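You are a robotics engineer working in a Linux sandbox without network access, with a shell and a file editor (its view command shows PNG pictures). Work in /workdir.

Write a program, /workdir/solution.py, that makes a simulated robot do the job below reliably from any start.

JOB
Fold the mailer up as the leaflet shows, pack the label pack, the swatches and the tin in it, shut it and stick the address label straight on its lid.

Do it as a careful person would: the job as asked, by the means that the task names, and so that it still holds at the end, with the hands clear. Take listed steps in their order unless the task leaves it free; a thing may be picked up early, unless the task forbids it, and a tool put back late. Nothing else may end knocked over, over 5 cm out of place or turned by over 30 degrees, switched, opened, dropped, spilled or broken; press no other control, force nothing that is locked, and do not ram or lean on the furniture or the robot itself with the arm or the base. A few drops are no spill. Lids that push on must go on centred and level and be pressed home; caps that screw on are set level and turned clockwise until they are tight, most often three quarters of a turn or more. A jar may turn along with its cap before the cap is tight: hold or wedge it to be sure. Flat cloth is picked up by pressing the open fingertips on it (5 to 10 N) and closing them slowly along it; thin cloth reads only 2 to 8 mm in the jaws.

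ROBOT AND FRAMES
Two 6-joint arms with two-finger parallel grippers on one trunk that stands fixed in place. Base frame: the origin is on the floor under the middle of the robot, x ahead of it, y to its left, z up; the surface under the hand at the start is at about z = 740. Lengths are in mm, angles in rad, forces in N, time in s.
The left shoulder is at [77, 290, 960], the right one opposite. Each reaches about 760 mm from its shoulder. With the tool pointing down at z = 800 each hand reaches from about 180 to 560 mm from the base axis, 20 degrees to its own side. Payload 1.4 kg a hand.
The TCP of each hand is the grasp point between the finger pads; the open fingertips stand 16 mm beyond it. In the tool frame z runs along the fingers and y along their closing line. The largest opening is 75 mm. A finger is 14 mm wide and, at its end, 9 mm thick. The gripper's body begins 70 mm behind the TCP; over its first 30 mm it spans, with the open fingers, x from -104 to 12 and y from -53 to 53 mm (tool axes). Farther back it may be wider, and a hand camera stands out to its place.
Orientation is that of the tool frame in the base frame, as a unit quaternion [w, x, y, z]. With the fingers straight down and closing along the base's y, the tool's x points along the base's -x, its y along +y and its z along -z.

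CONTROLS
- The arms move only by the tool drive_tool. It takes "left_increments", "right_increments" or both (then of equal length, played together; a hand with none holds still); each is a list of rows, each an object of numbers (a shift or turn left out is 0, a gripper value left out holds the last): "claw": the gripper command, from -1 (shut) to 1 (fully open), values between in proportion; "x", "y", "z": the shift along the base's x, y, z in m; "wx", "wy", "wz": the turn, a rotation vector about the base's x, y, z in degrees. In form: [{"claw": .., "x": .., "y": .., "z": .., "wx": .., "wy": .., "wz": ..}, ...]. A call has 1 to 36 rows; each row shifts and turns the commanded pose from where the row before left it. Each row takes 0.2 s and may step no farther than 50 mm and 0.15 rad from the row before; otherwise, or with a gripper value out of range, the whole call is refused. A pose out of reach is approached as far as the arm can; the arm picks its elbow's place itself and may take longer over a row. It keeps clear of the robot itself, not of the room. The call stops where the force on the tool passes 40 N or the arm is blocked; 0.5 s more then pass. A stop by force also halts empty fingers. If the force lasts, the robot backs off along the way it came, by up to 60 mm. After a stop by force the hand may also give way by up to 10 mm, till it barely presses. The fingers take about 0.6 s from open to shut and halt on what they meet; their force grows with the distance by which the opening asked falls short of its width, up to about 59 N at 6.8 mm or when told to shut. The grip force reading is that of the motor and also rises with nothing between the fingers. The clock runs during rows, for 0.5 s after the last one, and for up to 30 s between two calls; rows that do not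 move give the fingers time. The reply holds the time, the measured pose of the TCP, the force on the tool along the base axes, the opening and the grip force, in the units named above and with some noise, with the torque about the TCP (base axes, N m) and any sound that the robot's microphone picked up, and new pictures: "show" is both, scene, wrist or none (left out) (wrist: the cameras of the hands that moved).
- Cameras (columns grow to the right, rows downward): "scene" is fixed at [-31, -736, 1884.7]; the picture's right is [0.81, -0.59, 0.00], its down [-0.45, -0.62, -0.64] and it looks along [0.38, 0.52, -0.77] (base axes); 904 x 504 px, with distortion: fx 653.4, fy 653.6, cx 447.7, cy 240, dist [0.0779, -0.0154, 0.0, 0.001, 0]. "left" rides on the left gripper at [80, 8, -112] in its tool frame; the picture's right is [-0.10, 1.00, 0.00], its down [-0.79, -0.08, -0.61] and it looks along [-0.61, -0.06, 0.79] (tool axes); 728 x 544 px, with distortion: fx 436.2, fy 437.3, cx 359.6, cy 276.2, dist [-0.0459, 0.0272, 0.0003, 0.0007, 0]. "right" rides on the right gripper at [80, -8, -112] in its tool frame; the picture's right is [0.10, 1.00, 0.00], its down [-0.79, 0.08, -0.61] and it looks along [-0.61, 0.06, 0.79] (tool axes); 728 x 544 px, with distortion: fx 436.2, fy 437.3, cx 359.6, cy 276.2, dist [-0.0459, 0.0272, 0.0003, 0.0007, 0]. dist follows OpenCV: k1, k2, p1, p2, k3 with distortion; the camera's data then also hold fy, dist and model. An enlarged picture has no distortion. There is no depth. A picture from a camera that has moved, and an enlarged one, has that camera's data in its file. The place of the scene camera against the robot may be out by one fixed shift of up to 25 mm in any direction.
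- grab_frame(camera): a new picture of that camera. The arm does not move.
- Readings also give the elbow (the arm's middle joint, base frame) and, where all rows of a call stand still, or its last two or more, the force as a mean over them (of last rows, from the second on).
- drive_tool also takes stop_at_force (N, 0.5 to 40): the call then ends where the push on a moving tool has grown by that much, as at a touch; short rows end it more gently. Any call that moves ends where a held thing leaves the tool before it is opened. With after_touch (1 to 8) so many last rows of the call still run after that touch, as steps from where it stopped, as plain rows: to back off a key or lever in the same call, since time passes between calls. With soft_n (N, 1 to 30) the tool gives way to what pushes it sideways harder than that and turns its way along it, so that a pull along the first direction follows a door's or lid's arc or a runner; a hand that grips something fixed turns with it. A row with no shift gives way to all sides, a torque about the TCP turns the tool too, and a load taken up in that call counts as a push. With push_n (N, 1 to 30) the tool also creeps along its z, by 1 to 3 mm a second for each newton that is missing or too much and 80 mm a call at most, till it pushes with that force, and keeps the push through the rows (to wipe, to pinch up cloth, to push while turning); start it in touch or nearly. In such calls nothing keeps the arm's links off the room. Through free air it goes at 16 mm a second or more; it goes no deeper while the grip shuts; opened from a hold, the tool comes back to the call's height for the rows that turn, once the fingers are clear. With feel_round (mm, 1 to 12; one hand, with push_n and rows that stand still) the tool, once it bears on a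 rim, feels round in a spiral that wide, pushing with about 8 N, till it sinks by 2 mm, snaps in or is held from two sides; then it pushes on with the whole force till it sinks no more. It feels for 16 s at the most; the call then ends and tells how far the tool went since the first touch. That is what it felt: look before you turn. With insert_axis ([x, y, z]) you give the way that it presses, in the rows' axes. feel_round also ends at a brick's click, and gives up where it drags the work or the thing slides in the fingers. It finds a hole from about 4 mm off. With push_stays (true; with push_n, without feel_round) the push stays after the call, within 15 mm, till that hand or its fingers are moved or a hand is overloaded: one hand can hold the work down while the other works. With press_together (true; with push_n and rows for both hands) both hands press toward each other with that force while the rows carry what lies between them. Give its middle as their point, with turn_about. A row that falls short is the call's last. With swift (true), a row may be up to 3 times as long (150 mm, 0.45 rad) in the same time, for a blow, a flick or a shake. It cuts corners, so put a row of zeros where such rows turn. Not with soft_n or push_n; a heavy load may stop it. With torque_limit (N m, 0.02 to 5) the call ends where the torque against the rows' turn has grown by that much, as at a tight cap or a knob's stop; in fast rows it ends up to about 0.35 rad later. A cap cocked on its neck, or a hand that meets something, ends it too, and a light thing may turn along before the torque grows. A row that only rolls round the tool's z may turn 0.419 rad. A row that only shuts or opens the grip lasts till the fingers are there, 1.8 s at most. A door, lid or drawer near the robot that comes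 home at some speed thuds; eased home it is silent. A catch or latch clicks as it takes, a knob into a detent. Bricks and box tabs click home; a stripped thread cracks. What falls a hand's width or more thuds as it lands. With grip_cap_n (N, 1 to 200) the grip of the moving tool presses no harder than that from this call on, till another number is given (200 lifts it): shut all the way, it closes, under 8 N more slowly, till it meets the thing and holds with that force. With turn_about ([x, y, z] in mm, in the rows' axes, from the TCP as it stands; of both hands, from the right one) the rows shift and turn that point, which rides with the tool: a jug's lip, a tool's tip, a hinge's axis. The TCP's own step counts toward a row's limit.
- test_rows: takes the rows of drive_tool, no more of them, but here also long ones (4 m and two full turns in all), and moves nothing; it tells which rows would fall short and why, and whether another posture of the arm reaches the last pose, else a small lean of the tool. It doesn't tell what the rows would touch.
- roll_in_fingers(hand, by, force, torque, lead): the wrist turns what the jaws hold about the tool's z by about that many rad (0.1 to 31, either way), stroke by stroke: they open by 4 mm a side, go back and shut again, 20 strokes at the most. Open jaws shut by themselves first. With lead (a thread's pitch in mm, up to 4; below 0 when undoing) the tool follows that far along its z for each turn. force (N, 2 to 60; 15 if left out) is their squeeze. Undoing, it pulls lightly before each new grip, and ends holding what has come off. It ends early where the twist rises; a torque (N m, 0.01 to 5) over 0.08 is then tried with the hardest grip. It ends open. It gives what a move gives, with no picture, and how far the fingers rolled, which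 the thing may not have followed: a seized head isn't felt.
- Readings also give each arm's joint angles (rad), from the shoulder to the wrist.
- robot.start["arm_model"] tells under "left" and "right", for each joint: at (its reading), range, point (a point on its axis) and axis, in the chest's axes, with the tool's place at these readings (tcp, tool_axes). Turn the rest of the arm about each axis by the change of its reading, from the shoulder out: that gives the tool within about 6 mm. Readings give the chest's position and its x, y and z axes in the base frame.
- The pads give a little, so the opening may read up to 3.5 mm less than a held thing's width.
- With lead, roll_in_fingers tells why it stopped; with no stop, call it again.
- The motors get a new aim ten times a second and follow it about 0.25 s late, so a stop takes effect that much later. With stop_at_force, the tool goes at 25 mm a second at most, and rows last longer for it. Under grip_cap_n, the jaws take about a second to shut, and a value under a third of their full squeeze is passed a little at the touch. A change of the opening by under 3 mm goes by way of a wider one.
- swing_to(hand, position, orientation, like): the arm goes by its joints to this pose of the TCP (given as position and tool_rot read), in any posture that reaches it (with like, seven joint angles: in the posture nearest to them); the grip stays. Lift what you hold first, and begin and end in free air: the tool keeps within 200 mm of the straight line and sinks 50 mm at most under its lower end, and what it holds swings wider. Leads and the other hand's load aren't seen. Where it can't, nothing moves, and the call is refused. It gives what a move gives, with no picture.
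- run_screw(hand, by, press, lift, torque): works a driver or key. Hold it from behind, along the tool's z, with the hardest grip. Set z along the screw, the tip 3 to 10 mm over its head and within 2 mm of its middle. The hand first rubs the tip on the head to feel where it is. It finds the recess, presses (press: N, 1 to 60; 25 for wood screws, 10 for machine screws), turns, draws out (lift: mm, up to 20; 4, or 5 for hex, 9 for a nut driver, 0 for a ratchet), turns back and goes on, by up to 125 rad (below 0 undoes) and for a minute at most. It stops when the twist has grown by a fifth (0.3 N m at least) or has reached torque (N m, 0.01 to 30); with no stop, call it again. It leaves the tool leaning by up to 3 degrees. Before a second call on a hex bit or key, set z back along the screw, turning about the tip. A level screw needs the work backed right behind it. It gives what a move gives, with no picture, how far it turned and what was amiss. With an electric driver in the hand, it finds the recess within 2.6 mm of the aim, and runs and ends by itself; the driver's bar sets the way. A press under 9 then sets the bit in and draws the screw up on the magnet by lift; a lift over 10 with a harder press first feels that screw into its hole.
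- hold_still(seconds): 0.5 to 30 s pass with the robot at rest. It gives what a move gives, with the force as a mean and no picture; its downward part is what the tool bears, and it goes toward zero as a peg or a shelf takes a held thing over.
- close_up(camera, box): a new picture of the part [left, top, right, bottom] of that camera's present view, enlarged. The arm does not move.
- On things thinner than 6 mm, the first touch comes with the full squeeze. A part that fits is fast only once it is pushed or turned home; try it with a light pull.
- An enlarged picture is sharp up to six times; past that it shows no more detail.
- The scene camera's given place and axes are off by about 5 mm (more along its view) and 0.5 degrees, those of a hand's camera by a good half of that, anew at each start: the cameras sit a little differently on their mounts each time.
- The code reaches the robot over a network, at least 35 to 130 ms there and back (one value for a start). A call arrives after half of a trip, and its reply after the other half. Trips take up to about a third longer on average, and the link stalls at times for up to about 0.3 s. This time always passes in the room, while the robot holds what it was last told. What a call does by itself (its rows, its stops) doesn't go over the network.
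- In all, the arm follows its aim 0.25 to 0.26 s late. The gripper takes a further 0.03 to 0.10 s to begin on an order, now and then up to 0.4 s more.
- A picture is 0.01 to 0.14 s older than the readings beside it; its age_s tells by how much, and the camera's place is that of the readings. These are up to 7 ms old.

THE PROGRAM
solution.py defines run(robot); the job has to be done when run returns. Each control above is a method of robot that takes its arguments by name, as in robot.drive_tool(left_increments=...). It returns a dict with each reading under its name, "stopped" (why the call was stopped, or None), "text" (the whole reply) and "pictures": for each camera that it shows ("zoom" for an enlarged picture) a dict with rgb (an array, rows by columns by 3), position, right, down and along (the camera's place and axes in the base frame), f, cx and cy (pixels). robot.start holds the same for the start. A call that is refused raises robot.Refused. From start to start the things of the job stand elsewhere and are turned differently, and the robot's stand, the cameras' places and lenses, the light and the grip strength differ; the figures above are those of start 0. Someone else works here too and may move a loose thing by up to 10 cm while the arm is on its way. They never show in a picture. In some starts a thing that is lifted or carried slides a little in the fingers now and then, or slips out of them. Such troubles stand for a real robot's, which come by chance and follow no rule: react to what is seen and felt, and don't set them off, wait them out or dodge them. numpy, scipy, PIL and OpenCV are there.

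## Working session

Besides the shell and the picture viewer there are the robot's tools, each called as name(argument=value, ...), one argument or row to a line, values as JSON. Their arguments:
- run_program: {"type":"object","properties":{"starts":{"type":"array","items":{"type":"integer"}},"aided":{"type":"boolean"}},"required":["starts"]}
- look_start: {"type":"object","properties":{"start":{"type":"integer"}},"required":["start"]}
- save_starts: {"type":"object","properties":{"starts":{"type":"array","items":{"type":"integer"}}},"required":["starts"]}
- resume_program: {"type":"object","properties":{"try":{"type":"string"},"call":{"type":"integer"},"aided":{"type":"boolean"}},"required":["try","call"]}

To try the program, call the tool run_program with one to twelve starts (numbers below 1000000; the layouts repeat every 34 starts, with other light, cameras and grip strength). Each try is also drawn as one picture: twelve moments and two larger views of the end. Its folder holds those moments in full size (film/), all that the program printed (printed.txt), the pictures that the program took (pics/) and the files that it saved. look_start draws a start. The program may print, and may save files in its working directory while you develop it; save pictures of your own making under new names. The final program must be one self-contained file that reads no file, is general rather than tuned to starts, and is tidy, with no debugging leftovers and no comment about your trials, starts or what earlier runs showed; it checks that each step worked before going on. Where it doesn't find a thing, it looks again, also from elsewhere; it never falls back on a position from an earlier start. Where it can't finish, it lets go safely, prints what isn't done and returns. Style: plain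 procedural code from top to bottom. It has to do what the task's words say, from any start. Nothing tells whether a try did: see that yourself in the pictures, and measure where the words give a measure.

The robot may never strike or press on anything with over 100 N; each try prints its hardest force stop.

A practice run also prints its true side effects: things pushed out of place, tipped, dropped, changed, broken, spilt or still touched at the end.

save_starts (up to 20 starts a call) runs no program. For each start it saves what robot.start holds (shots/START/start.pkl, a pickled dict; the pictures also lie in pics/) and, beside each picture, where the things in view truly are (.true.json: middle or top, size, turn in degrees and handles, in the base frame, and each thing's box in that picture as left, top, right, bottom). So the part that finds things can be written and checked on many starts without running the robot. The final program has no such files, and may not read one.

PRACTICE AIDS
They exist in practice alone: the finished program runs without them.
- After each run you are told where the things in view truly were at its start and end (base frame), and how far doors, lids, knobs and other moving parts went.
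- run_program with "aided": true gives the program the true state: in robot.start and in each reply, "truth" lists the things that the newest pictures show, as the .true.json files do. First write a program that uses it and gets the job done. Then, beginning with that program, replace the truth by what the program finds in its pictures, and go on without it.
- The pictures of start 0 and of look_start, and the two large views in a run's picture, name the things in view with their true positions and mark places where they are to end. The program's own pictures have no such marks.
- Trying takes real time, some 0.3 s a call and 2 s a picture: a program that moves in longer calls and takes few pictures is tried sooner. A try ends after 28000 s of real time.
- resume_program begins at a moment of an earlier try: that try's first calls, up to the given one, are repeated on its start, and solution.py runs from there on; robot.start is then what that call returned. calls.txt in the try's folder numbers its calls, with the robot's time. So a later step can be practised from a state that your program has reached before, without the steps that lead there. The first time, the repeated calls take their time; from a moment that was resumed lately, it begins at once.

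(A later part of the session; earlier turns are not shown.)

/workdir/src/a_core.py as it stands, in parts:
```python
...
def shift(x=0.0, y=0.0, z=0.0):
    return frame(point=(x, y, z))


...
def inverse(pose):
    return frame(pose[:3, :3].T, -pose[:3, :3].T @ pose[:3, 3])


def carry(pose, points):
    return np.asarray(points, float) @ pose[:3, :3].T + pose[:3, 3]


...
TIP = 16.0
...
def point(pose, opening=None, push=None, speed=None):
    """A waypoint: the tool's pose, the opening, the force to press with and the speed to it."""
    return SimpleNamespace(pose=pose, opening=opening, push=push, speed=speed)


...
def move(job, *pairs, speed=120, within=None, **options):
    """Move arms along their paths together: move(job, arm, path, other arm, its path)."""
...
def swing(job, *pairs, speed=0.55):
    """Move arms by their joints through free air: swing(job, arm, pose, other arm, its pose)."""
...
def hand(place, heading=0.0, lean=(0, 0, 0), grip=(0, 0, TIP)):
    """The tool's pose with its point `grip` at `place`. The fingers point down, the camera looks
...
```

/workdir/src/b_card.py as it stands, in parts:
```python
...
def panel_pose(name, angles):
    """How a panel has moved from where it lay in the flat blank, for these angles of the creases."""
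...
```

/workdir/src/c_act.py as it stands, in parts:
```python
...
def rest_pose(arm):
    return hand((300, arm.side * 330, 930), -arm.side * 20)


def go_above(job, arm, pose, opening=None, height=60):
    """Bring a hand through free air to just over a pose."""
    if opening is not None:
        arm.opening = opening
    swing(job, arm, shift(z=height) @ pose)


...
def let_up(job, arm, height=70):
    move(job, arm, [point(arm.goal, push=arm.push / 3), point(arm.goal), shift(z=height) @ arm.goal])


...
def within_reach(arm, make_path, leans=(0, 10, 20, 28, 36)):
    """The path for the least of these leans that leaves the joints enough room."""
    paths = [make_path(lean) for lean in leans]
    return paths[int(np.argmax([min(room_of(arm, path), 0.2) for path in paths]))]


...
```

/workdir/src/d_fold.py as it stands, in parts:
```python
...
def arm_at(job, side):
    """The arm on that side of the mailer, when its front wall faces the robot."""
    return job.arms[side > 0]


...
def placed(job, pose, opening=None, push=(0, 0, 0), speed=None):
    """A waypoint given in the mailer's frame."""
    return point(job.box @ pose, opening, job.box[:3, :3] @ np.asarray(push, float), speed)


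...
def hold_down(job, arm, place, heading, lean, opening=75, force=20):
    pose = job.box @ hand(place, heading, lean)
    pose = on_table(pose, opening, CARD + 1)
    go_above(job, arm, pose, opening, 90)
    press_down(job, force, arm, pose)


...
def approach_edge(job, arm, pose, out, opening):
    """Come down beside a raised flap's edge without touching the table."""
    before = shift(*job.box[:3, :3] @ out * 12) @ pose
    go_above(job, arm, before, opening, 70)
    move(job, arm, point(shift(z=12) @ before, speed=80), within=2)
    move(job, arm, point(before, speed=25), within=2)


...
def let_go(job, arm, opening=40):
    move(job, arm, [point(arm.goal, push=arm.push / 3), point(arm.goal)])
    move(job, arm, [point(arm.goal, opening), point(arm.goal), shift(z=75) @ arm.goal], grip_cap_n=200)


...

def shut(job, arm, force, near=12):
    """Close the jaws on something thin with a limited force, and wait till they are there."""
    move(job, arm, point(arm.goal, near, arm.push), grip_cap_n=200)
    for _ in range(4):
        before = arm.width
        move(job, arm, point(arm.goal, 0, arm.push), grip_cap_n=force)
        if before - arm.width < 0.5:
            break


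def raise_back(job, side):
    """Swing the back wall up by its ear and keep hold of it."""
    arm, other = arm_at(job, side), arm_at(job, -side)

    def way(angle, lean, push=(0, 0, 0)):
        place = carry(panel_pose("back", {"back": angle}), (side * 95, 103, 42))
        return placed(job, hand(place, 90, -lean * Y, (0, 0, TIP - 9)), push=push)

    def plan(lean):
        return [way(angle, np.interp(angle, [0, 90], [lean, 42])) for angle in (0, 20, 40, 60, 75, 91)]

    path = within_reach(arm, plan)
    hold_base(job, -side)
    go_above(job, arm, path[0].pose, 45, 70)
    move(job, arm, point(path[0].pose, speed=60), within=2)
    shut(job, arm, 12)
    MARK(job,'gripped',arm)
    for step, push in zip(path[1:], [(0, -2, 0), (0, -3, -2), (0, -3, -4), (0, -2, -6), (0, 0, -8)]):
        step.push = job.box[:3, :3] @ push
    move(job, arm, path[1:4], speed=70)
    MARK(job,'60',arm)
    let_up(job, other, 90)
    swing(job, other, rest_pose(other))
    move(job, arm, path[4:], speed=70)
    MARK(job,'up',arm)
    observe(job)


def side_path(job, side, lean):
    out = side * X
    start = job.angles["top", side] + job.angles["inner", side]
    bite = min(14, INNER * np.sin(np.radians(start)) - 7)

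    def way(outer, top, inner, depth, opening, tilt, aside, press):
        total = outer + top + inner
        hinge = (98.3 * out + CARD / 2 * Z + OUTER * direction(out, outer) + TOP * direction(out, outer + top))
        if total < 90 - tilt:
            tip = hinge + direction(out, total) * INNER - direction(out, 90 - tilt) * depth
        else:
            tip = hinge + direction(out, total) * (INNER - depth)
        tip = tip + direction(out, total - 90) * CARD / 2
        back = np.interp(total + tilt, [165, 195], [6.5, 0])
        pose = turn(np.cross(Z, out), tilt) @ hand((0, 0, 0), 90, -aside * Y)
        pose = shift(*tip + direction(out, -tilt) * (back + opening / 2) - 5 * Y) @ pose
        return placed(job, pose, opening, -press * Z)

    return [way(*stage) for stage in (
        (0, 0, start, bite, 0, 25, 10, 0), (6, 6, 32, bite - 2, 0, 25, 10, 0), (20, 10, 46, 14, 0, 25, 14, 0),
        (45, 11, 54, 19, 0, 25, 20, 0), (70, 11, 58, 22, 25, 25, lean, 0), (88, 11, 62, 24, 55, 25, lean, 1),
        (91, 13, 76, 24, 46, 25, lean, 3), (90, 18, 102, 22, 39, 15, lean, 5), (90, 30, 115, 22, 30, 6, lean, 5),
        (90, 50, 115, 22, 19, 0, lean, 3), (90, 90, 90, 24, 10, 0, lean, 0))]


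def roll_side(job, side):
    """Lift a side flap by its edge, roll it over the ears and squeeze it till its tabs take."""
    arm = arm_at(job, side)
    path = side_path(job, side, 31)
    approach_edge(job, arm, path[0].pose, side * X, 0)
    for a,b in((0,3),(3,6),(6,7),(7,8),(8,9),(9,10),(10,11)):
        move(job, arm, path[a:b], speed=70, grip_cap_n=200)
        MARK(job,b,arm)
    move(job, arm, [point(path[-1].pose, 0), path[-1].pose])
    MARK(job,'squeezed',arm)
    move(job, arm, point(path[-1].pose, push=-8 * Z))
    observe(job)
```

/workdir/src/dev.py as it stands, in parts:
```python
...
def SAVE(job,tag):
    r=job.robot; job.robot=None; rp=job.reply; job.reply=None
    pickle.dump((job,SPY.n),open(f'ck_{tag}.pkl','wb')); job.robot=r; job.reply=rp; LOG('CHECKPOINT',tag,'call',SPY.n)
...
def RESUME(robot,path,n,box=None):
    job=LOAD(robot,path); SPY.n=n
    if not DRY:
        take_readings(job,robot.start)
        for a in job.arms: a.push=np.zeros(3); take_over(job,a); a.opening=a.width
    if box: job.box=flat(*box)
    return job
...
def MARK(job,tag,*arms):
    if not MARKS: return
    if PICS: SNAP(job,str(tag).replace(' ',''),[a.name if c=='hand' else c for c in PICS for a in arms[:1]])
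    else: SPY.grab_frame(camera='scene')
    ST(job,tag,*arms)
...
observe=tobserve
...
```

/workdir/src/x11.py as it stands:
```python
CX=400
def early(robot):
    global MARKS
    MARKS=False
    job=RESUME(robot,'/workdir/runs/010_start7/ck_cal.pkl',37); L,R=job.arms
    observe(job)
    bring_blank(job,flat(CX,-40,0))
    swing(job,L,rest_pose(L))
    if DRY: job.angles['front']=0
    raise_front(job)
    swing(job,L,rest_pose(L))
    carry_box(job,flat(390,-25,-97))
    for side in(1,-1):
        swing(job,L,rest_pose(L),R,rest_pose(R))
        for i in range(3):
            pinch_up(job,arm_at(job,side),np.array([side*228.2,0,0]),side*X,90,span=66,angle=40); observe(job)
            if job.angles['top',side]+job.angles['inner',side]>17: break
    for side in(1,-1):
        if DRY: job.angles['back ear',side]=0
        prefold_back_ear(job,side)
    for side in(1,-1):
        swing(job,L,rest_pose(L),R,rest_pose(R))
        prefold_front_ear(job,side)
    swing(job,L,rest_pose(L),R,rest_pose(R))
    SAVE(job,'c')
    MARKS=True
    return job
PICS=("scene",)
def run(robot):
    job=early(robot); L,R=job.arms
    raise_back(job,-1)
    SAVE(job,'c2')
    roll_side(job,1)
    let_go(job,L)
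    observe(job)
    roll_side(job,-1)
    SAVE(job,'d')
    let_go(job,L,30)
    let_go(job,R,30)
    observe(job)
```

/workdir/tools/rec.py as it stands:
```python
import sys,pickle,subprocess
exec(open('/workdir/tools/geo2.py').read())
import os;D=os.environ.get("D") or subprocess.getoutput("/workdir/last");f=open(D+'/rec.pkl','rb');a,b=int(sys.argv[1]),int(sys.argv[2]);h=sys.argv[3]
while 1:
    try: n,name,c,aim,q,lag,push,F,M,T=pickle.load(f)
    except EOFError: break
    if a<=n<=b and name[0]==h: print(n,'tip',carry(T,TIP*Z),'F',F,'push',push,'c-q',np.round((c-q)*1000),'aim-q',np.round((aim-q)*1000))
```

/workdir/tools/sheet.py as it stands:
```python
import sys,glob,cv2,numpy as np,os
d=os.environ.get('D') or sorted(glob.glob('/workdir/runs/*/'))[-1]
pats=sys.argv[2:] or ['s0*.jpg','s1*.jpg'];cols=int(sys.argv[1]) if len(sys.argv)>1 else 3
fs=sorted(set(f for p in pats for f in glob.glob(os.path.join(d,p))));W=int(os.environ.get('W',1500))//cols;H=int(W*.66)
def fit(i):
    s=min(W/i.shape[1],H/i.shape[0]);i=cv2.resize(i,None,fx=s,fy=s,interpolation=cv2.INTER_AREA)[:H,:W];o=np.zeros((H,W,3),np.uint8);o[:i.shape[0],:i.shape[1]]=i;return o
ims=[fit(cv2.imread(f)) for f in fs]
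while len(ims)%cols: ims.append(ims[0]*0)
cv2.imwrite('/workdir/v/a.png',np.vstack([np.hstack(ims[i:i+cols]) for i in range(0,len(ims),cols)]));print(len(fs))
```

```bash
cd /workdir; ./lg 230 4 | tail -42
```

```text
[40 74s] ==>  box=[362, -96, 741],-94,t0
[45 88s] ==> lP=1 box=[379, -46, 742],-47,t0
[50 99s] ==> rfe=1 box=[405, -42, 742],-6,t0
[55 107s] ==> lfe=1 rfe=1 box=[401, -45, 742],-2,t0
[67 127s] ==> F=12 lfe=1 rfe=1 box=[401, -46, 742],-1,t0
[74 142s] ==> F=20 lfe=1 rfe=1 box=[401, -50, 742],-1,t0
[92 174s] ==> F=85 lfe=-31 rfe~1 box=[401, -49, 741],-1,t0
[101 192s] ==> F=85 lfe=-31 rfe=-28 box=[389, -26, 742],-98,t0
[112 214s] ==> F=85 lfe~-31 rfe=-28 rP=1 rI=12 box=[388, -28, 742],-98,t0
[121 231s] ==> F=85 lfe~-31 rfe=-28 rP=1 rI=22 box=[388, -31, 742],-98,t0
[131 252s] ==> F=84 lfe=-31 lP=1 lI=10 rfe~-28 rP=1 rI=22 box=[388, -29, 742],-98,t0
[138 268s] ==> F=84 lfe=-31 lI=19 rfe~-28 rP=1 rI=22 box=[387, -27, 742],-98,t0
[149 289s] ==> F=84 lfe~-31 lI~19 rfe=-28 rbe=12 rP=1 rI=22 box=[387, -31, 742],-98,t0
[157 305s] ==> F=84 lfe~-31 lI~19 rfe=-28 rbe=21 rP=1 rI=22 box=[386, -35, 742],-98,t0
[169 329s] ==> F=84 lfe=-31 lI~19 rfe~-28 rbe=90 rP=1 rI=22 box=[386, -35, 742],-98,t0
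[181 352s] ==> F=84 lfe=-31 lbe=15 lI=19 rfe~-28 rbe=90 rP~1 rI=22 box=[387, -32, 741],-98,t0
[188 366s] ==> F=84 lfe=-31 lbe=21 lI=19 rfe~-28 rbe=90 rP~1 rI=22 box=[388, -28, 742],-98,t0
[208 396s] ==> F=84 lfe~-31 lbe=91 lI~19 rfe=-28 rbe=90 rP=1 rI~22 box=[388, -28, 741],-98,t0
[226 427s] ==> F=85 lfe=-31 lbe=91 lI~19 rfe=91 rbe=90 rP=1 rI=22 box=[391, -29, 742],-99,t0
[244 462s] ==> F=85 lfe=94 lbe=91 lI=19 rfe=91 rbe=90 rP=1 rI~22 box=[393, -30, 742],-99,t0
[245 467s] CHECKPOINT c call 245
[254 482s] gripped  l:tip[-95.  109.4  33.4] err[-0.   3.3 -0.1] F[-0.7 -0.2  3.4] w2 F=86 lfe~94 lbe=90 lI~19 rfe=89 rbe=90 rP=1 rI~22 box=[393, -30, 741],-99,t0
[256 484s] 60  l:tip[-105.7   50.5   42.9] err[-10.7  -0.5  -9.6] F[-0.9  7.3  1.2] w5 F=85 B=15 lfe~94 lbe=83 lI~19 rfe=89 rbe=83 rP=1 rI~22 box=[370, -37, 741],-85,t0
[260 491s] up  l:tip[-103.4   17.3   31. ] err[-8.4 -6.4 -7.1] F[0.4 1.4 7.8] w3 F=85 lfe=94 lbe=91 lI=19 rfe~89 rbe~83 rP~1 rI~22 box=[303, -6, 742],-98,t0
[261 491s] ==> F=85 lfe=94 lbe=91 lI=19 rfe~89 rbe~83 rP~1 rI~22 box=[303, -6, 742],-98,t0
[261 491s] CHECKPOINT c2 call 261
[263 495s]    ~ right hand out of reach, approached as far as the arm can: row 4 (row 4: the arm would meet the robot's body; short by 14.0 mm and 0.0 rad)
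[264 496s] EXC Stopped('the arm was stopped: it could not go on') [('run', 'roll_side(job,1)'), ('roll_side', 'approach_edge(job, arm, path[0].pose, side * X, 0)'), ('approach_edge', 'move(job, arm, point(shift(z=12) @ before, spe
[265 496s] F~85 lfe=94 lbe=91 lI~19 rfe~89 rbe~83 rP=1 rI=22 box=[303, -6, 742],-98,t0
3
```

```bash
cd /workdir && python3 - <<'E'
s=open('src/d_fold.py').read()
i=s.index('def raise_back');j=s.index('def side_path')
s=s[:i]+'''def raise_back(job, side):
    """Swing the back wall up by its ear and keep hold of it."""
    arm, other = arm_at(job, side), arm_at(job, -side)
    stages = ((0, 0, 0), (10, 1, 3.5), (25, 2.5, 3), (40, 4, 1), (55, 4, -2.5), (70, 3, -6), (91, 0, -8.5))

    def plan(lean):
        return [placed(job, hand(carry(panel_pose("back", {"back": angle}), (side * 95, 103, 43)), 90,
                                 -np.interp(angle, [0, 90], [lean, 42]) * Y, (0, 0, TIP - 9)), push=(0, -pull, lift))
                for angle, pull, lift in stages]

    path = within_reach(arm, plan)
    hold_down(job, other, (-side * 40, 20, 0), 90 - side * 90, -side * 33 * X, 42, 26)
    go_above(job, arm, path[0].pose, 45, 70)
    move(job, arm, point(path[0].pose, speed=60), within=2)
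    shut(job, arm, 9)
    move(job, arm, path[1:3], speed=50)
    MARK(job,'25',arm)
    move(job, arm, path[3:6], speed=50)
    MARK(job,'70',arm)
    move(job, arm, path[6:], speed=50)
    MARK(job,'90',arm)
    move(job, arm, path[6:], grip_cap_n=200)
    let_up(job, other, 90)
    swing(job, other, rest_pose(other))
    MARK(job,'up',arm)
    observe(job)


'''+s[j:]
open('src/d_fold.py','w').write(s)
s=open('src/x11.py').read()
s=s.replace("job=early(robot); L,R=job.arms","job=RESUME(robot,'/workdir/runs/048_start7/ck_c.pkl',245); L,R=job.arms\n    if not DRY: observe(job)")
open('src/x11.py','w').write(s)
E
./mk x11.py; python3 tools/dry.py 7 2>&1 | tail -8
```

```text
[314 66s] ==> 
time 66
```

resume_program(
  try="runs/048_start7",
  call=245,
  aided=true,
)

```text
start 7: the program ran to its end; ended at 553 s after 83 calls; force stops 0; side effects: sample box right inner is still touched; picture: runs/049_start7/film.png
truly, at the start (base frame, mm): mailer middle [362.0, -96.0, 741.0], turned -94.0 degrees; label pack middle [389.0, 230.0, 748.0], turned -74.0 degrees; mailer inside top [366.0, -96.0, 743.0], turned -94.0 degrees; address label middle [540.0, -438.0, 815.0], turned -63.0 degrees; mailer left front ear middle [282.0, 31.0, 741.0], turned to -0.0 degrees (shut 90.0, open 0.0); mailer right outer wall middle [353.0, -226.0, 741.0], turned to -0.0 degrees (shut 90.0, open 0.0); mailer right wall top middle [351.0, -260.0, 741.0], turned to 0.0 degrees (shut 90.0, open 0.0); mailer right front ear middle [265.0, -210.0, 741.0], turned to -0.0 degrees (shut 90.0, open 0.0); mailer left outer wall middle [372.0, 34.0, 741.0], turned to -0.0 degrees (shut 90.0, open 0.0); mailer right back ear middle [443.0, -223.0, 741.0], turned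 to 0.0 degrees (shut 90.0, open 0.0); mailer left wall top middle [374.0, 69.0, 741.0], turned to 0.0 degrees (shut 90.0, open 0.0); mailer right inner wall middle [348.0, -295.0, 741.0], turned to 0.0 degrees (shut 90.0, open 0.0); mailer left inner wall middle [377.0, 103.0, 741.0], turned to 0.0 degrees (shut 90.0, open 0.0); mailer front wall middle [272.0, -89.0, 741.0], turned to 0.0 degrees (shut 90.0, open 0.0); mailer back wall middle [453.0, -102.0, 741.0], turned to -0.0 degrees (shut 90.0, open 0.0); mailer left back ear middle [460.0, 19.0, 741.0], turned to 0.0 degrees (shut 90.0, open 0.0)
truly, at the end (base frame, mm): mailer middle [383.0, -68.0, 746.0], turned -93.0 degrees; label pack middle [265.0, 475.0, 748.0], turned 40.0 degrees; mailer inside top [388.0, -68.0, 747.0], turned -93.0 degrees; swatches middle [363.0, 394.0, 748.0], turned -22.0 degrees; address label middle [540.0, -438.0, 815.0], turned -63.0 degrees; mailer right inner wall middle [386.0, -151.0, 831.0], turned to 66.3 degrees (shut 90.0, open 0.0); mailer left wall top middle [393.0, 57.0, 806.0], turned to 12.2 degrees (shut 90.0, open 0.0); mailer right wall top middle [383.0, -177.0, 811.0], turned to 1.6 degrees (shut 90.0, open 0.0); mailer left inner wall middle [391.0, 33.0, 790.0], turned to 140.3 degrees (shut 90.0, open 0.0); mailer left outer wall middle [390.0, 43.0, 774.0], turned to 65.5 degrees (shut 90.0, open 0.0); mailer right outer wall middle [381.0, -171.0, 777.0], turned to 80.9 degrees (shut 90.0, open 0.0); mailer right front ear middle [301.0, -159.0, 785.0], turned to 90.5 degrees (shut 90.0, open 0.0); mailer left back ear middle [472.0, 33.0, 771.0], turned to 68.7 degrees (shut 90.0, open 0.0); mailer left front ear middle [308.0, 20.0, 783.0],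 turned to 112.8 degrees (shut 90.0, open 0.0); mailer front wall middle [295.0, -64.0, 761.0], turned to 15.9 degrees (shut 90.0, open 0.0); mailer right back ear middle [463.0, -166.0, 773.0], turned to 91.4 degrees (shut 90.0, open 0.0)
truly, parts that move: mailer left front ear turns from 90 (shut) to 0 (open) degrees: -0 at the start, -60.8 to 168.6 on the way, 112.8 at the end; mailer right outer wall turns from 90 (shut) to 0 (open) degrees: -0 at the start, -0.2 to 135.9 on the way, 80.9 at the end; mailer right wall top turns from 90 (shut) to 0 (open) degrees: 0 at the start, -12.7 to 13 on the way, 1.6 at the end; mailer right front ear turns from 90 (shut) to 0 (open) degrees: -0 at the start, -54.8 to 172 on the way, 90.5 at the end; mailer left outer wall turns from 90 (shut) to 0 (open) degrees: -0 at the start, -0.2 to 119.8 on the way, 65.5 at the end; mailer right back ear turns from 90 (shut) to 0 (open) degrees: 0 at the start, 0 to 172 on the way, 91.4 at the end; mailer left wall top turns from 90 (shut) to 0 (open) degrees: 0 at the start, -47 to 13.4 on the way, 12.2 at the end; mailer right inner wall turns from 90 (shut) to 0 (open) degrees: 0 at the start, 0 to 111.9 on the way, 66.3 at the end
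```

```bash
cd /workdir; ./lg 230 4 | tail -42
```

```text
[248 460s] ==> lfe=92 lI=22 rfe=90 rbe=90 rP=1 rI=18 box=[394, -30, 742],-99,t0
[262 482s] 25  l:tip[-94.3  96.3  43.1] err[ 0.7 11.  -6.5] F[ 1.4  8.5 -5.8] w2 F=84 B=12 lfe~92 lbe=90 lI~22 rfe=90 rbe=90 rP=1 rI~18 box=[394, -30, 741],-99,t0
[264 484s] 70  l:tip[-101.6   49.8   48.9] err[-6.6  9.3 -1. ] F[0.1 7.8 2. ] w3 F=84 B=32 lfe=92 lbe=86 lI~22 rfe=90 rbe=90 rP~1 rI~18 box=[381, -30, 741],-91,t0
[266 486s] 90  l:tip[-100.    41.8   50. ] err[-5. 19. 12.] F[0.7 5.4 5.6] w3 F=84 B=42 lfe=92 lbe=86 lI~22 rfe=90 rbe=89 rP~1 rI~18 box=[381, -30, 741],-91,t0
[270 493s] up  l:tip[-97.   38.7  50.5] err[-2.  15.9 12.4] F[-0.   2.9  6.4] w2 F=84 B=42 lfe=92 lbe=87 lI=21 rfe~90 rbe=89 rP~1 rI~18 box=[374, -30, 741],-93,t0
[271 493s] ==> F=84 B=42 lfe=92 lbe=87 lI=21 rfe~90 rbe=89 rP~1 rI~18 box=[374, -30, 741],-93,t0
[271 493s] CHECKPOINT c2 call 271
[279 502s] 3  r:tip[189.9  -6.6  65.6] err[ 8.  -1.6 -2.5] F[3.  2.1 0.8] w0 F~84 B=42 lfe=92 lbe=87 lI~21 rfe=90 rbe~89 rO=12 rP=13 rI=45 box=[373, -29, 741],-93,t0
[281 505s] 6  r:tip[91.5 -8.5 68.7] err[-1.  -3.5 -3.2] F[ 2.  -3.5  2.4] w55 F~84 B=42 lfe=92 lbe=87 lI~21 rfe=90 rbe=98 rO=80 rP=12 rI=82 box=[372, -29, 741],-94,t0
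[283 506s] 7  r:tip[78.7 -7.5 63.4] err[-1.6 -2.5  0.5] F[ 1.7 -2.   5.8] w46 F=84 B~42 lfe=92 lbe=87 lI~21 rfe=94 rbe=109 rO=91 rP=10 rI=84 box=[372, -29, 741],-93,t0
[285 508s] 8  r:tip[70.8 -5.1 56.3] err[-10.5  -0.1   8.2] F[ 3.5 -3.9 11.6] w40 F=75 B~42 lfe=92 lbe=88 lI~21 rfe=148 rbe=122 rO=101 rP=10 rI=92 box=[372, -29, 741],-93,t0
[287 510s] 9  r:tip[70.9 -2.1 58.3] err[-15.8   2.9  19.9] F[ 6.6 -8.8 23.8] w32 F=75 B~42 lfe=92 lbe=88 lI~21 rfe=148 rbe=122 rO=102 rP=8 rI=93 box=[372, -28, 741],-93,t0
[289 511s] 10  r:tip[71.6 -1.1 58.5] err[-19.7   3.9  26. ] F[  5.4 -10.3  25.8] w29 F=73 B~42 lfe=92 lbe=88 lI~21 rfe=146 rbe=122 rO=102 rP=-8 rI=108 box=[372, -28, 741],-93,t0
[291 512s] 11  r:tip[71.4 -1.6 58.9] err[-23.6   3.4  30.5] F[  2.9 -12.9  29.8] w28 F=73 B~42 lfe=92 lbe=88 lI~21 rfe=146 rbe=122 rO=102 rP=-10 rI=110 box=[372, -28, 741],-93,t0
[293 518s] squeezed  r:tip[71.3 -0.8 58.9] err[-23.7   4.2  30.5] F[  2.8 -13.   27.9] w28 F=72 B~42 lfe=92 lbe=88 lI~21 rfe=146 rbe=122 rO=103 rP=-12 rI=111 box=[373, -28, 741],-93,t0
[295 519s] ==> F=72 B~42 lfe=92 lbe=87 lI~21 rfe=146 rbe=122 rO=103 rP=-12 rI=112 box=[373, -28, 741],-93,t0
[298 522s] ==> F=65 B=14 lfe=92 lbe=88 lI~21 rfe=151 rbe=110 rO=109 rP=10 rI=77 box=[404, -10, 741],-92,t0
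[307 533s] 3  l:tip[-186.6   -5.4   64.6] err[-4.7 -0.4 -3.4] F[-0.9  3.2 -1.2] w0 F=45 B~14 lfe=92 lbe~88 lO=16 lP=9 lI=42 rfe=157 rbe=126 rO=123 rP=4 rI=68 box=[403, -14, 741],-92,t0
[309 536s] 6  l:tip[-97.3  -7.1  66.6] err[-4.8 -2.1 -5.3] F[-2.5 -2.3  1.7] w55 F~45 B~14 lfe=92 lbe=88 lO=58 lP=13 lI=95 rfe=152 rbe=133 rO=129 rP=8 rI=68 box=[401, -29, 741],-92,t0
[311 538s] 7  l:tip[-81.4  -6.4  59.4] err[-1.1 -1.4 -3.4] F[-2.3 -2.8  4.6] w46 F~45 B~14 lfe=105 lbe=88 lO=67 lP=12 lI=104 rfe=150 rbe=134 rO=129 rP=7 rI=68 box=[401, -29, 741],-92,t0
[313 539s] 8  l:tip[-66.8  -4.2  55.1] err[14.5  0.8  7. ] F[ 0.5 -2.7  6.9] w40 F~45 B~14 lfe=123 lbe=88 lO=83 lP=8 lI=110 rfe=149 rbe=134 rO=130 rP=7 rI=68 box=[401, -30, 741],-92,t0
[315 541s] 9  l:tip[-57.6  -2.6  51.2] err[29.1  2.4 12.8] F[ 0.4 -4.   9.6] w30 F~45 B~14 lfe=141 lbe=101 lO=101 lP=8 lI=113 rfe=149 rbe=134 rO=130 rP=7 rI=68 box=[401, -30, 741],-92,t0
[317 542s] 10  l:tip[-53.   -2.   50.7] err[38.3  3.  18.3] F[ 1.3 -5.  11.6] w24 F~45 B~14 lfe=148 lbe=110 lO=109 lP=-12 lI=131 rfe=149 rbe=135 rO=130 rP=7 rI=68 box=[401, -30, 741],-92,t0
[319 544s] 11  l:tip[-48.8  -1.8  50.2] err[46.2  3.2 21.8] F[ 4.8 -7.3 13.7] w17 F~45 B~14 lfe=156 lbe=119 lO=118 lP=-47 lI=163 rfe=149 rbe=135 rO=130 rP=7 rI=68 box=[401, -30, 741],-92,t0
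[321 545s] squeezed  l:tip[-48.7  -1.8  50.2] err[46.3  3.2 21.8] F[ 5.5 -6.4 12.8] w17 F~45 B~14 lfe=156 lbe=120 lO=118 lP=-47 lI=163 rfe=149 rbe=135 rO=130 rP=7 rI=68 box=[401, -30, 741],-92,t0
[323 546s] ==> F~45 B~14 lfe=163 lbe=122 lO=120 lP=-32 lI=160 rfe=147 rbe=135 rO=130 rP=6 rI=68 box=[401, -30, 741],-92,t0
[323 546s] CHECKPOINT d call 323
[328 553s] ==> F=16 B~14 lfe=113 lbe=69 lO=66 lP=12 lI=140 rfe=91 rbe~135 rO=81 rP=2 rI=66 box=[383, -68, 746],-93,t4
20
```

```bash
cd /workdir && python3 tools/sheet.py 3 's025*.jpg' 's026*.jpg' 's028[0-5]*.jpg'; python3 tools/rec.py 255 270 l | cut -c1-150
```

```text
6
255 tip [511.1  53.4 770.2] F [ 0.   0.5 -1.1] push [0. 0. 0.] c-q [  3. -35. -13.  11.   9.  10.] aim-q [-0. -7. -2. -0. -1. -2.]
256 tip [511.8  53.4 771. ] F [ 0.6 -0.2 -2. ] push [0. 0. 0.] c-q [  3. -44. -10.   4.   7.   9.] aim-q [ 0. -9.  4. -5. -1. -2.]
257 tip [512.6  52.9 774.4] F [ 2.4 -1.9 -0.7] push [0. 0. 0.] c-q [  2. -44.  10. -14.   5.   6.] aim-q [ 0.  0. -0. -2. -2. -3.]
258 tip [513.6  51.9 773.3] F [ 0.9 -0.1 -0.7] push [0. 0. 0.] c-q [  4. -24.   6.  -8.  13.  13.] aim-q [ -1.   2. -10.  14.  -2.  -5.]
259 tip [513.6  52.4 773.5] F [ 2.3 -1.  -0.4] push [0. 0. 0.] c-q [  4. -25.   8. -11.   9.  11.] aim-q [-1.  1. -8. 11. -6. -7.]
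260 tip [513.6  52.4 773.5] F [ 2.  -0.8  0.8] push [0. 0. 0.] c-q [  4. -25.   8. -11.   9.  11.] aim-q [-1.  1. -8. 11. -6. -7.]
261 tip [503.2  53.1 783.1] F [ 8.2 -2.6 -5.8] push [-2.5  0.4  3. ] c-q [ 15. -67.  26.  57.  -7.  15.] aim-q [  4. -27.  11.  45. -10.  -3.]
263 tip [458.3  67.1 788.9] F [ 7.7 -1.3  2. ] push [-3.   0.4 -6. ] c-q [ 30.   2.  48. 146. -39.   2.] aim-q [ 18. -11.  -4.  40. -15. -17.]
265 tip [450.1  66.7 790. ] F [ 5.2 -1.5  5.6] push [ 0.   0.  -8.5] c-q [ 26.  22.  55. 139. -46.   3.] aim-q [ 21.   3.   8.  54. -30. -15.]
267 tip [449.9  66.1 790.2] F [ 6.5 -0.4  4.8] push [ 0.   0.  -8.5] c-q [ 26.  23.  51. 146. -46. -11.] aim-q [ 21.   5.   4.  61. -29. -30.]
268 tip [447.   64.3 790.5] F [4.1 0.3 5.7] push [ 0.   0.  -8.5] c-q [ 19.  28.  49. 138. -45. -15.] aim-q [ 14.   9.   2.  53. -29. -33.]
269 tip [446.6  64.2 790.5] F [ 2.9 -0.4  6.4] push [ 0.   0.  -8.5] c-q [ 18.  28.  49. 137. -47. -14.] aim-q [ 13.  10.   2.  52. -31. -32.]
```

View /workdir/v/a.png

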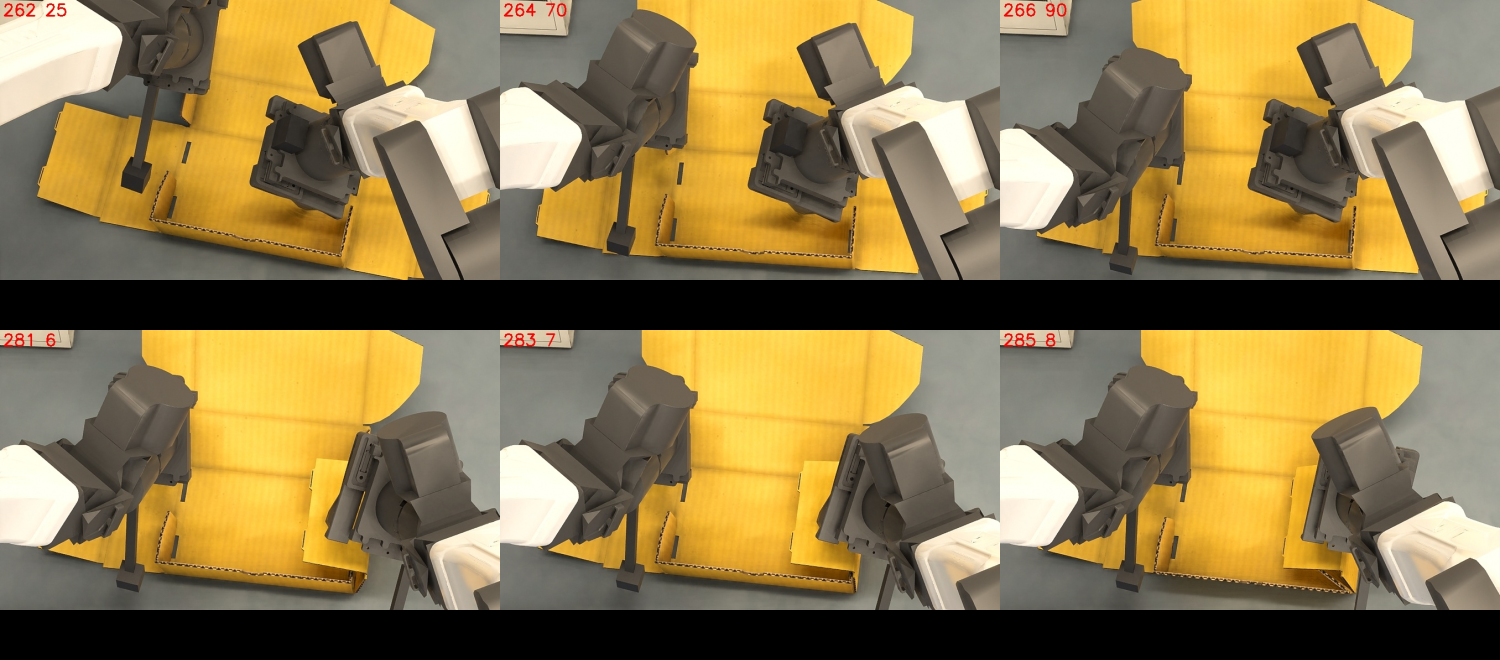

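```bash
cd /workdir
python3 - <<'E'
s=open('src/d_fold.py').read()
i=s.index('def shut');j=s.index('def side_path')
s=s[:i]+'''def raise_back(job):
    """Swing the back wall up by its ears, hand over hand. The left hand keeps hold of it."""
    def grip(side, start, lean):
        wall = panel_pose("back", {"back": start})
        return inverse(wall) @ hand(carry(wall, (side * 95, 99, 36)), 90, -lean * Y, (0, 0, TIP - 9))

    def way(hold, angle, press=0):
        return placed(job, panel_pose("back", {"back": angle}) @ hold, push=-press * Z)

    left, right = job.arms
    start = job.angles["back"]
    first = inverse(way(np.eye(4), start).pose) @ within_reach(
        right, lambda lean: [way(grip(1, start, lean), start).pose], (4, 8, 12, 16, 20))[0]
    go_above(job, right, way(first, start).pose, 45, 70)
    move(job, right, point(way(first, start).pose, speed=60), within=2)
    move(job, right, point(right.goal, 0), grip_cap_n=200)
    move(job, right, [way(first, angle, 5) for angle in np.linspace(start, 46, 5)], speed=110)
    MARK(job,'46',right)
    second = grip(-1, 43, -1)
    go_above(job, left, way(second, 43).pose, 45, 70)
    move(job, left, point(way(second, 43).pose, speed=60), within=2)
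    move(job, left, [point(left.goal, 0), way(second, 43, 2), way(second, 43, 4)])
    let_go(job, right)
    swing(job, right, rest_pose(right))
    MARK(job,'handed',left)
    move(job, left, [way(second, angle, 8) for angle in np.linspace(43, 91, 5)[1:]], speed=110)
    MARK(job,'up',left)
    observe(job)


'''+s[j:]
open('src/d_fold.py','w').write(s)
s=open('src/x11.py').read()
s=s.replace("raise_back(job,-1)","raise_back(job)\n    if job.angles['back']<80 and not DRY: return")
open('src/x11.py','w').write(s)
E
./mk x11.py; python3 tools/dry.py 7 2>&1 | tail -8
```

```text
    move(job, *(item for pair in zip(arms, paths) for item in pair), speed=400)
    ~~~~^^^^^^^^^^^^^^^^^^^^^^^^^^^^^^^^^^^^^^^^^^^^^^^^^^^^^^^^^^^^^^^^^^^^^^^
  File "solution.py", line 266, in move
    send(job, arms, [joint_commands(arm, own) for arm, own in zip(arms, steps)], **options)
                     ~~~~~~~~~~~~~~^^^^^^^^^^
  File "solution.py", line 220, in joint_commands
    raise Trouble(f"the {arm.name} hand cannot reach {np.round(pose[:3, 3])}")
sol.Trouble: the left hand cannot reach [471.  58. 871.]
```

```bash
cd /workdir && python3 - <<'E'
s=open('src/d_fold.py').read()
i=s.index('def raise_back');j=s.index('def side_path')
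s=s[:i]+'''def raise_back(job):
    """Swing the back wall up by its ears, hand over hand. The left hand keeps hold of it."""
    holder = None
    for side, start, end in ((-1, job.angles["back"], 34), (1, 31, 64), (-1, 61, 91)):
        arm = arm_at(job, side)

        def plan(lean):
            wall = panel_pose("back", {"back": start})
            grip = inverse(wall) @ hand(carry(wall, (side * 95, 99, 36)), 90, -lean * Y, (0, 0, TIP - 9))
            poses = [panel_pose("back", {"back": angle}) @ grip for angle in np.linspace(start, end, 4)]
            return [placed(job, shift(z=55) @ poses[0])] + [placed(job, pose, push=-7 * Z) for pose in poses]

        path = within_reach(arm, plan, (13, 17, 21, 25))
        go_above(job, arm, path[1].pose, 45, 55)
        move(job, arm, point(path[1].pose, speed=60), within=2)
        move(job, arm, point(path[1].pose, 0), grip_cap_n=200)
        move(job, arm, point(path[1].pose, push=-4 * Z))
        if holder:
            let_go(job, holder)
            swing(job, holder, rest_pose(holder))
        move(job, arm, path[2:], speed=110)
        MARK(job,end,arm)
        holder = arm
    observe(job)


'''+s[j:]
open('src/d_fold.py','w').write(s)
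E
./mk x11.py; python3 tools/dry.py 7 2>&1 | tail -8
```

```text
[320 77s] ==> 
time 77
```

resume_program(
  try="runs/048_start7",
  call=245,
  aided=true,
)

```text
start 7: the program ran to its end; ended at 560 s after 91 calls; force stops 0; side effects: sample box front is still touched; sample box right side is still touched; sample box right inner is still touched; picture: runs/050_start7/film.png
truly, at the start (base frame, mm): mailer middle [362.0, -96.0, 741.0], turned -94.0 degrees; label pack middle [389.0, 230.0, 748.0], turned -74.0 degrees; mailer inside top [366.0, -96.0, 743.0], turned -94.0 degrees; address label middle [540.0, -438.0, 815.0], turned -63.0 degrees; mailer left front ear middle [282.0, 31.0, 741.0], turned to -0.0 degrees (shut 90.0, open 0.0); mailer right outer wall middle [353.0, -226.0, 741.0], turned to -0.0 degrees (shut 90.0, open 0.0); mailer right wall top middle [351.0, -260.0, 741.0], turned to 0.0 degrees (shut 90.0, open 0.0); mailer right front ear middle [265.0, -210.0, 741.0], turned to -0.0 degrees (shut 90.0, open 0.0); mailer left outer wall middle [372.0, 34.0, 741.0], turned to -0.0 degrees (shut 90.0, open 0.0); mailer right back ear middle [443.0, -223.0, 741.0], turned to 0.0 degrees (shut 90.0, open 0.0); mailer left wall top middle [374.0, 69.0, 741.0], turned to 0.0 degrees (shut 90.0, open 0.0); mailer right inner wall middle [348.0, -295.0, 741.0], turned to 0.0 degrees (shut 90.0, open 0.0); mailer left inner wall middle [377.0, 103.0, 741.0], turned to 0.0 degrees (shut 90.0, open 0.0); mailer front wall middle [272.0, -89.0, 741.0], turned to 0.0 degrees (shut 90.0, open 0.0); mailer back wall middle [453.0, -102.0, 741.0], turned to -0.0 degrees (shut 90.0, open 0.0); mailer left back ear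 middle [460.0, 19.0, 741.0], turned to 0.0 degrees (shut 90.0, open 0.0)
truly, at the end (base frame, mm): mailer middle [360.0, -45.0, 789.0], turned -96.0 degrees; mailer inside top [364.0, -45.0, 789.0], turned -96.0 degrees; tin middle [265.0, -374.0, 748.0], turned 79.0 degrees; address label middle [540.0, -438.0, 815.0], turned -63.0 degrees; mailer right front ear middle [333.0, -125.0, 857.0], turned to 89.5 degrees (shut 90.0, open 0.0); mailer right inner wall middle [372.0, -115.0, 843.0], turned to 107.0 degrees (shut 90.0, open 0.0); mailer right outer wall middle [365.0, -136.0, 839.0], turned to 89.1 degrees (shut 90.0, open 0.0); mailer right wall top middle [381.0, -129.0, 868.0], turned to 41.8 degrees (shut 90.0, open 0.0); mailer left inner wall middle [404.0, 74.0, 825.0], turned to 72.6 degrees (shut 90.0, open 0.0); mailer left front ear middle [353.0, 60.0, 815.0], turned to 89.0 degrees (shut 90.0, open 0.0); mailer right back ear middle [401.0, -139.0, 823.0], turned to 89.3 degrees (shut 90.0, open 0.0); mailer left outer wall middle [383.0, 74.0, 784.0], turned to 50.5 degrees (shut 90.0, open 0.0); mailer left back ear middle [420.0, 45.0, 781.0], turned to 89.4 degrees (shut 90.0, open 0.0); mailer front wall middle [319.0, -28.0, 845.0], turned to 81.3 degrees (shut 90.0, open 0.0); mailer left lid wing middle [501.0, 64.0, 830.0], turned to -0.5 degrees (shut 90.0, open 0.0); mailer back wall middle [431.0, -53.0, 787.0], turned to 78.6 degrees (shut 90.0, open 0.0)
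truly, parts that move: mailer left front ear turns from 90 (shut) to 0 (open) degrees: -0 at the start, -0 to 92 on the way, 89 at the end; mailer right outer wall turns from 90 (shut) to 0 (open) degrees: -0 at the start, -0 to 90.5 on the way, 89.1 at the end; mailer right wall top turns from 90 (shut) to 0 (open) degrees: 0 at the start, 0 to 58.9 on the way, 41.8 at the end; mailer right front ear turns from 90 (shut) to 0 (open) degrees: -0 at the start, -0 to 90.2 on the way, 89.5 at the end; mailer left outer wall turns from 90 (shut) to 0 (open) degrees: -0 at the start, -0 to 90.5 on the way, 50.5 at the end; mailer right back ear turns from 90 (shut) to 0 (open) degrees: 0 at the start, 0 to 90.8 on the way, 89.3 at the end; mailer left wall top turns from 90 (shut) to 0 (open) degrees: 0 at the start, 0 to 57.2 on the way, 30 at the end; mailer right inner wall turns from 90 (shut) to 0 (open) degrees: 0 at the start, 0 to 136.2 on the way, 107 at the end
```

```bash
cd /workdir; ./lg 230 4 | tail -42
```

```text
[248 460s] ==> lfe=92 lI=22 rfe=90 rbe=90 rP=1 rI=18 box=[394, -30, 742],-99,t0
[258 473s] 34  l:tip[-96.2  72.4  42.6] err[-1.2 -7.1 -3.8] F[1.3 1.9 7.8] w2 F=84 B=33 lfe=92 lbe=89 lI=22 rfe~90 rbe=90 rP~1 rI~18 box=[384, -26, 741],-98,t0
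[267 488s] 64  r:tip[94.1 46.1 49.3] err[-0.9 -5.9  3. ] F[-0.2 -3.  12.3] w2 F=84 B=65 lfe~92 lbe~89 lI~22 rfe=90 rbe=89 rP=1 rI=18 box=[380, -26, 741],-100,t0
[278 504s] 91  l:tip[-93.5  24.9  34.6] err[ 1.5 -5.1  0.3] F[1.4 3.1 7.9] w2 F=84 B=92 L=-11 lfe=92 lbe=90 lI=21 rfe~90 rbe=89 rP~1 rI~18 box=[381, -27, 742],-99,t0
[279 504s] ==> F=84 B=92 L=-11 lfe=92 lbe=90 lI=21 rfe~90 rbe=89 rP~1 rI~18 box=[381, -27, 742],-99,t0
[279 504s] CHECKPOINT c2 call 279
[288 515s] 3  r:tip[185.8  -3.9  66.8] err[ 3.9  1.1 -1.2] F[ 1.8  3.  -0.6] w0 F~84 B=92 L~-11 lfe=92 lbe=89 lI=21 lW=-1 rfe~90 rbe~89 rO=17 rP=12 rI=42 box=[381, -27, 742],-99,t0
[290 518s] 6  r:tip[93.4 -5.1 68.8] err[ 0.9 -0.1 -3.1] F[ 2.7 -1.8  3.1] w55 F~84 B~92 L~-11 lfe=92 lbe=89 lI~21 lW=-1 rfe=90 rbe=89 rO=84 rP=14 rI=77 box=[381, -26, 742],-99,t0
[292 519s] 7  r:tip[84.5 -4.6 59.4] err[ 4.2  0.4 -3.5] F[ 1.3 -1.9  3.9] w46 F~84 B~92 L~-11 lfe=92 lbe=89 lI~21 lW=-1 rfe=90 rbe=89 rO=85 rP=12 rI=95 box=[381, -26, 742],-99,t0
[294 520s] 8  r:tip[80.  -5.2 44.9] err[-1.2 -0.2 -3.2] F[ 0.9 -0.3  3. ] w39 F~84 B~92 L~-11 lfe=92 lbe=89 lI~21 lW=-1 rfe=90 rbe=90 rO=88 rP=10 rI=120 box=[381, -26, 741],-99,t0
[296 523s] 9  r:tip[85.9 -9.2 34.3] err[-0.8 -4.2 -4.1] F[0.9 0.5 3. ] w31 F~84 B~92 L~-11 lfe=92 lbe=90 lI~21 lW=-1 rfe=90 rbe=91 rO=90 rP=16 rI=136 box=[380, -26, 741],-99,t0
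[298 524s] 10  r:tip[87.4 -8.8 32.8] err[-3.9 -3.8  0.4] F[ 1.1 -2.5  4.9] w19 F~84 B~92 L~-11 lfe=92 lbe=89 lI~21 lW=-1 rfe=90 rbe=90 rO=90 rP=31 rI=131 box=[380, -27, 741],-99,t0
[300 525s] 11  r:tip[91.  -8.6 31.9] err[-4.  -3.6  3.5] F[ 0.9 -3.1  9.4] w12 F~84 B~92 L~-11 lfe=92 lbe=89 lI~21 lW=-1 rfe=90 rbe=90 rO=90 rP=47 rI=126 box=[380, -27, 741],-99,t0
[302 526s] squeezed  r:tip[92.9 -8.1 30.7] err[-2.1 -3.1  2.3] F[-2.6 -1.1  5.8] w8 F~84 B~92 L~-11 lfe=92 lbe=89 lI~21 lW=-1 rfe=90 rbe=90 rO=90 rP=55 rI=124 box=[380, -27, 741],-99,t0
[304 527s] ==> F~84 B~92 L~-11 lfe=92 lbe=89 lI~21 lW=-1 rfe=90 rbe=90 rO=90 rP=56 rI=123 box=[380, -27, 741],-99,t0
[307 531s] ==> F=85 B~92 L=-6 lfe=92 lbe=89 lI~21 lW=-1 rfe=90 rbe=90 rO=90 rP=58 rI=122 box=[380, -27, 742],-99,t0
[315 541s] 3  l:tip[-186.2   -6.1   67.6] err[-4.3 -1.1 -0.4] F[-1.9  3.4 -1.1] w0 F=85 B~92 L~-6 lfe~92 lbe~89 lO=20 lP=9 lI=40 lW~-1 rfe=90 rbe=90 rO=90 rP=58 rI=121 rW=-1 box=[380, -27, 742],-99,t0
[317 544s] 6  l:tip[-89.8  -5.6  72.8] err[ 2.7 -0.6  0.9] F[-0.7 -0.5  3.6] w55 F~85 B~92 L~-6 lfe=92 lbe=90 lO=89 lP=13 lI=64 lW~-1 rfe=90 rbe=90 rO=90 rP=58 rI=121 rW~-1 box=[380, -27, 741],-99,t0
[319 545s] 7  l:tip[-82.7  -7.1  58.7] err[-2.4 -2.1 -4.2] F[-1.4 -2.3  3.5] w46 F~85 B~92 L~-6 lfe=92 lbe=90 lO=90 lP=13 lI=89 lW~-1 rfe=90 rbe=90 rO=90 rP=58 rI=121 rW~-1 box=[380, -27, 741],-99,t0
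[321 546s] 8  l:tip[-82.3 -11.   42.4] err[-1.  -6.  -5.8] F[-0.1  0.2  1.6] w39 F~85 B~92 L~-6 lfe=89 lbe=90 lO=86 lP=10 lI=123 lW~-1 rfe=90 rbe=90 rO=90 rP=58 rI=121 rW~-1 box=[380, -27, 741],-99,t0
[323 548s] 9  l:tip[-84.  -13.8  31. ] err[ 2.7 -8.8 -7.4] F[-0.3 -0.9  3.3] w31 F~85 B~92 L~-6 lfe=90 lbe=90 lO=90 lP=10 lI=139 lW~-1 rfe=90 rbe=90 rO=90 rP=58 rI=121 rW~-1 box=[380, -27, 741],-98,t0
[325 549s] 10  l:tip[-88.  -13.7  29.4] err[ 3.3 -8.7 -3. ] F[-1.7 -3.5  5.2] w19 F~85 B~92 L~-6 lfe=90 lbe=90 lO=90 lP=34 lI=130 lW~-1 rfe=90 rbe=90 rO=90 rP=58 rI=121 rW~-1 box=[380, -27, 741],-98,t0
[327 550s] 11  l:tip[-92.1 -13.   28.6] err[ 2.9 -8.   0.2] F[ 0.7 -2.6  6.9] w11 F~85 B~92 L~-6 lfe=90 lbe=90 lO=90 lP=52 lI=123 lW~-1 rfe=90 rbe=90 rO=90 rP=58 rI=121 rW~-1 box=[380, -27, 741],-99,t0
[329 552s] squeezed  l:tip[-93.4 -11.9  28.3] err[ 1.6 -6.9 -0.1] F[ 4.2 -3.7  4.4] w8 F~85 B~92 L~-6 lfe=90 lbe=90 lO=90 lP=56 lI=123 lW~-1 rfe=90 rbe=90 rO=90 rP=59 rI=121 rW~-1 box=[381, -27, 741],-99,t0
[331 553s] ==> F~85 B~92 L~-6 lfe=90 lbe=90 lO=90 lP=57 lI=122 lW~-1 rfe=90 rbe=90 rO=90 rP=59 rI=121 rW~-1 box=[381, -27, 741],-99,t0
[331 553s] CHECKPOINT d call 331
[336 560s] ==> F~85 B~92 L~-6 lfe=89 lbe=89 lO=51 lP=30 lI=73 lW~-1 rfe=90 rbe=89 rO=89 rP=42 rI=107 rW~-1 box=[360, -44, 790],-96,t30
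19
```

```bash
cd /workdir
python3 - <<'E'
s=open('src/d_fold.py').read()
i=s.index('def roll_side')
s=s[:i]+'''def roll_side(job, side):
    """Lift a side flap by its edge, roll it over the ears and squeeze it till its tabs take."""
    arm = arm_at(job, side)
    path = side_path(job, side, 31)
    approach_edge(job, arm, path[0].pose, side * X, 0)
    move(job, arm, path[:-1], speed=70, grip_cap_n=200)
    MARK(job,'rolled',arm)
    def way(v, z, lean, opening=None, press=0):
        return placed(job, hand((side * 95, v, z), 90, -lean * Y), opening, -press * Z)
    move(job, arm, [way(5, 31, 38, 15), way(28, 28, 48, 12)], speed=70)
    MARK(job,'leaned',arm)
    arm.touch = np.array([10, 0, -66.0])
    for z, press in ((20, 3), (14, 8), (12, 15), (12, 22), (12, 28)):
        move(job, arm, way(28, z, 48, None, press), speed=25)
        MARK(job,f'{z}_{press}',arm)
        if job.sounds: break
    move(job, arm, [way(28, 12, 48, None, 10), way(28, 20, 48)], speed=25)
    move(job, arm, way(28, 20, 48, 0))
    arm.touch = TIP * Z
    job.sounds=0
    observe(job)
'''
open('src/d_fold.py','w').write(s)
E
cat > src/x12.py <<'E'
PICS=("scene",)
def run(robot):
    job=RESUME(robot,'/workdir/runs/050_start7/ck_c2.pkl',279); L,R=job.arms
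    L.opening=0
    if not DRY: observe(job)
    move(job,L,point(L.goal,push=-7*Z))
    roll_side(job,1)
    let_go(job,L)
    observe(job)
    roll_side(job,-1)
    SAVE(job,'d')
    for a in job.arms: move(job,a,[point(a.goal,40),a.goal])
    observe(job)
E
./mk x12.py; python3 tools/dry.py 7 2>&1 | tail -8
```

```text
[326 45s] ==> 
time 45
```

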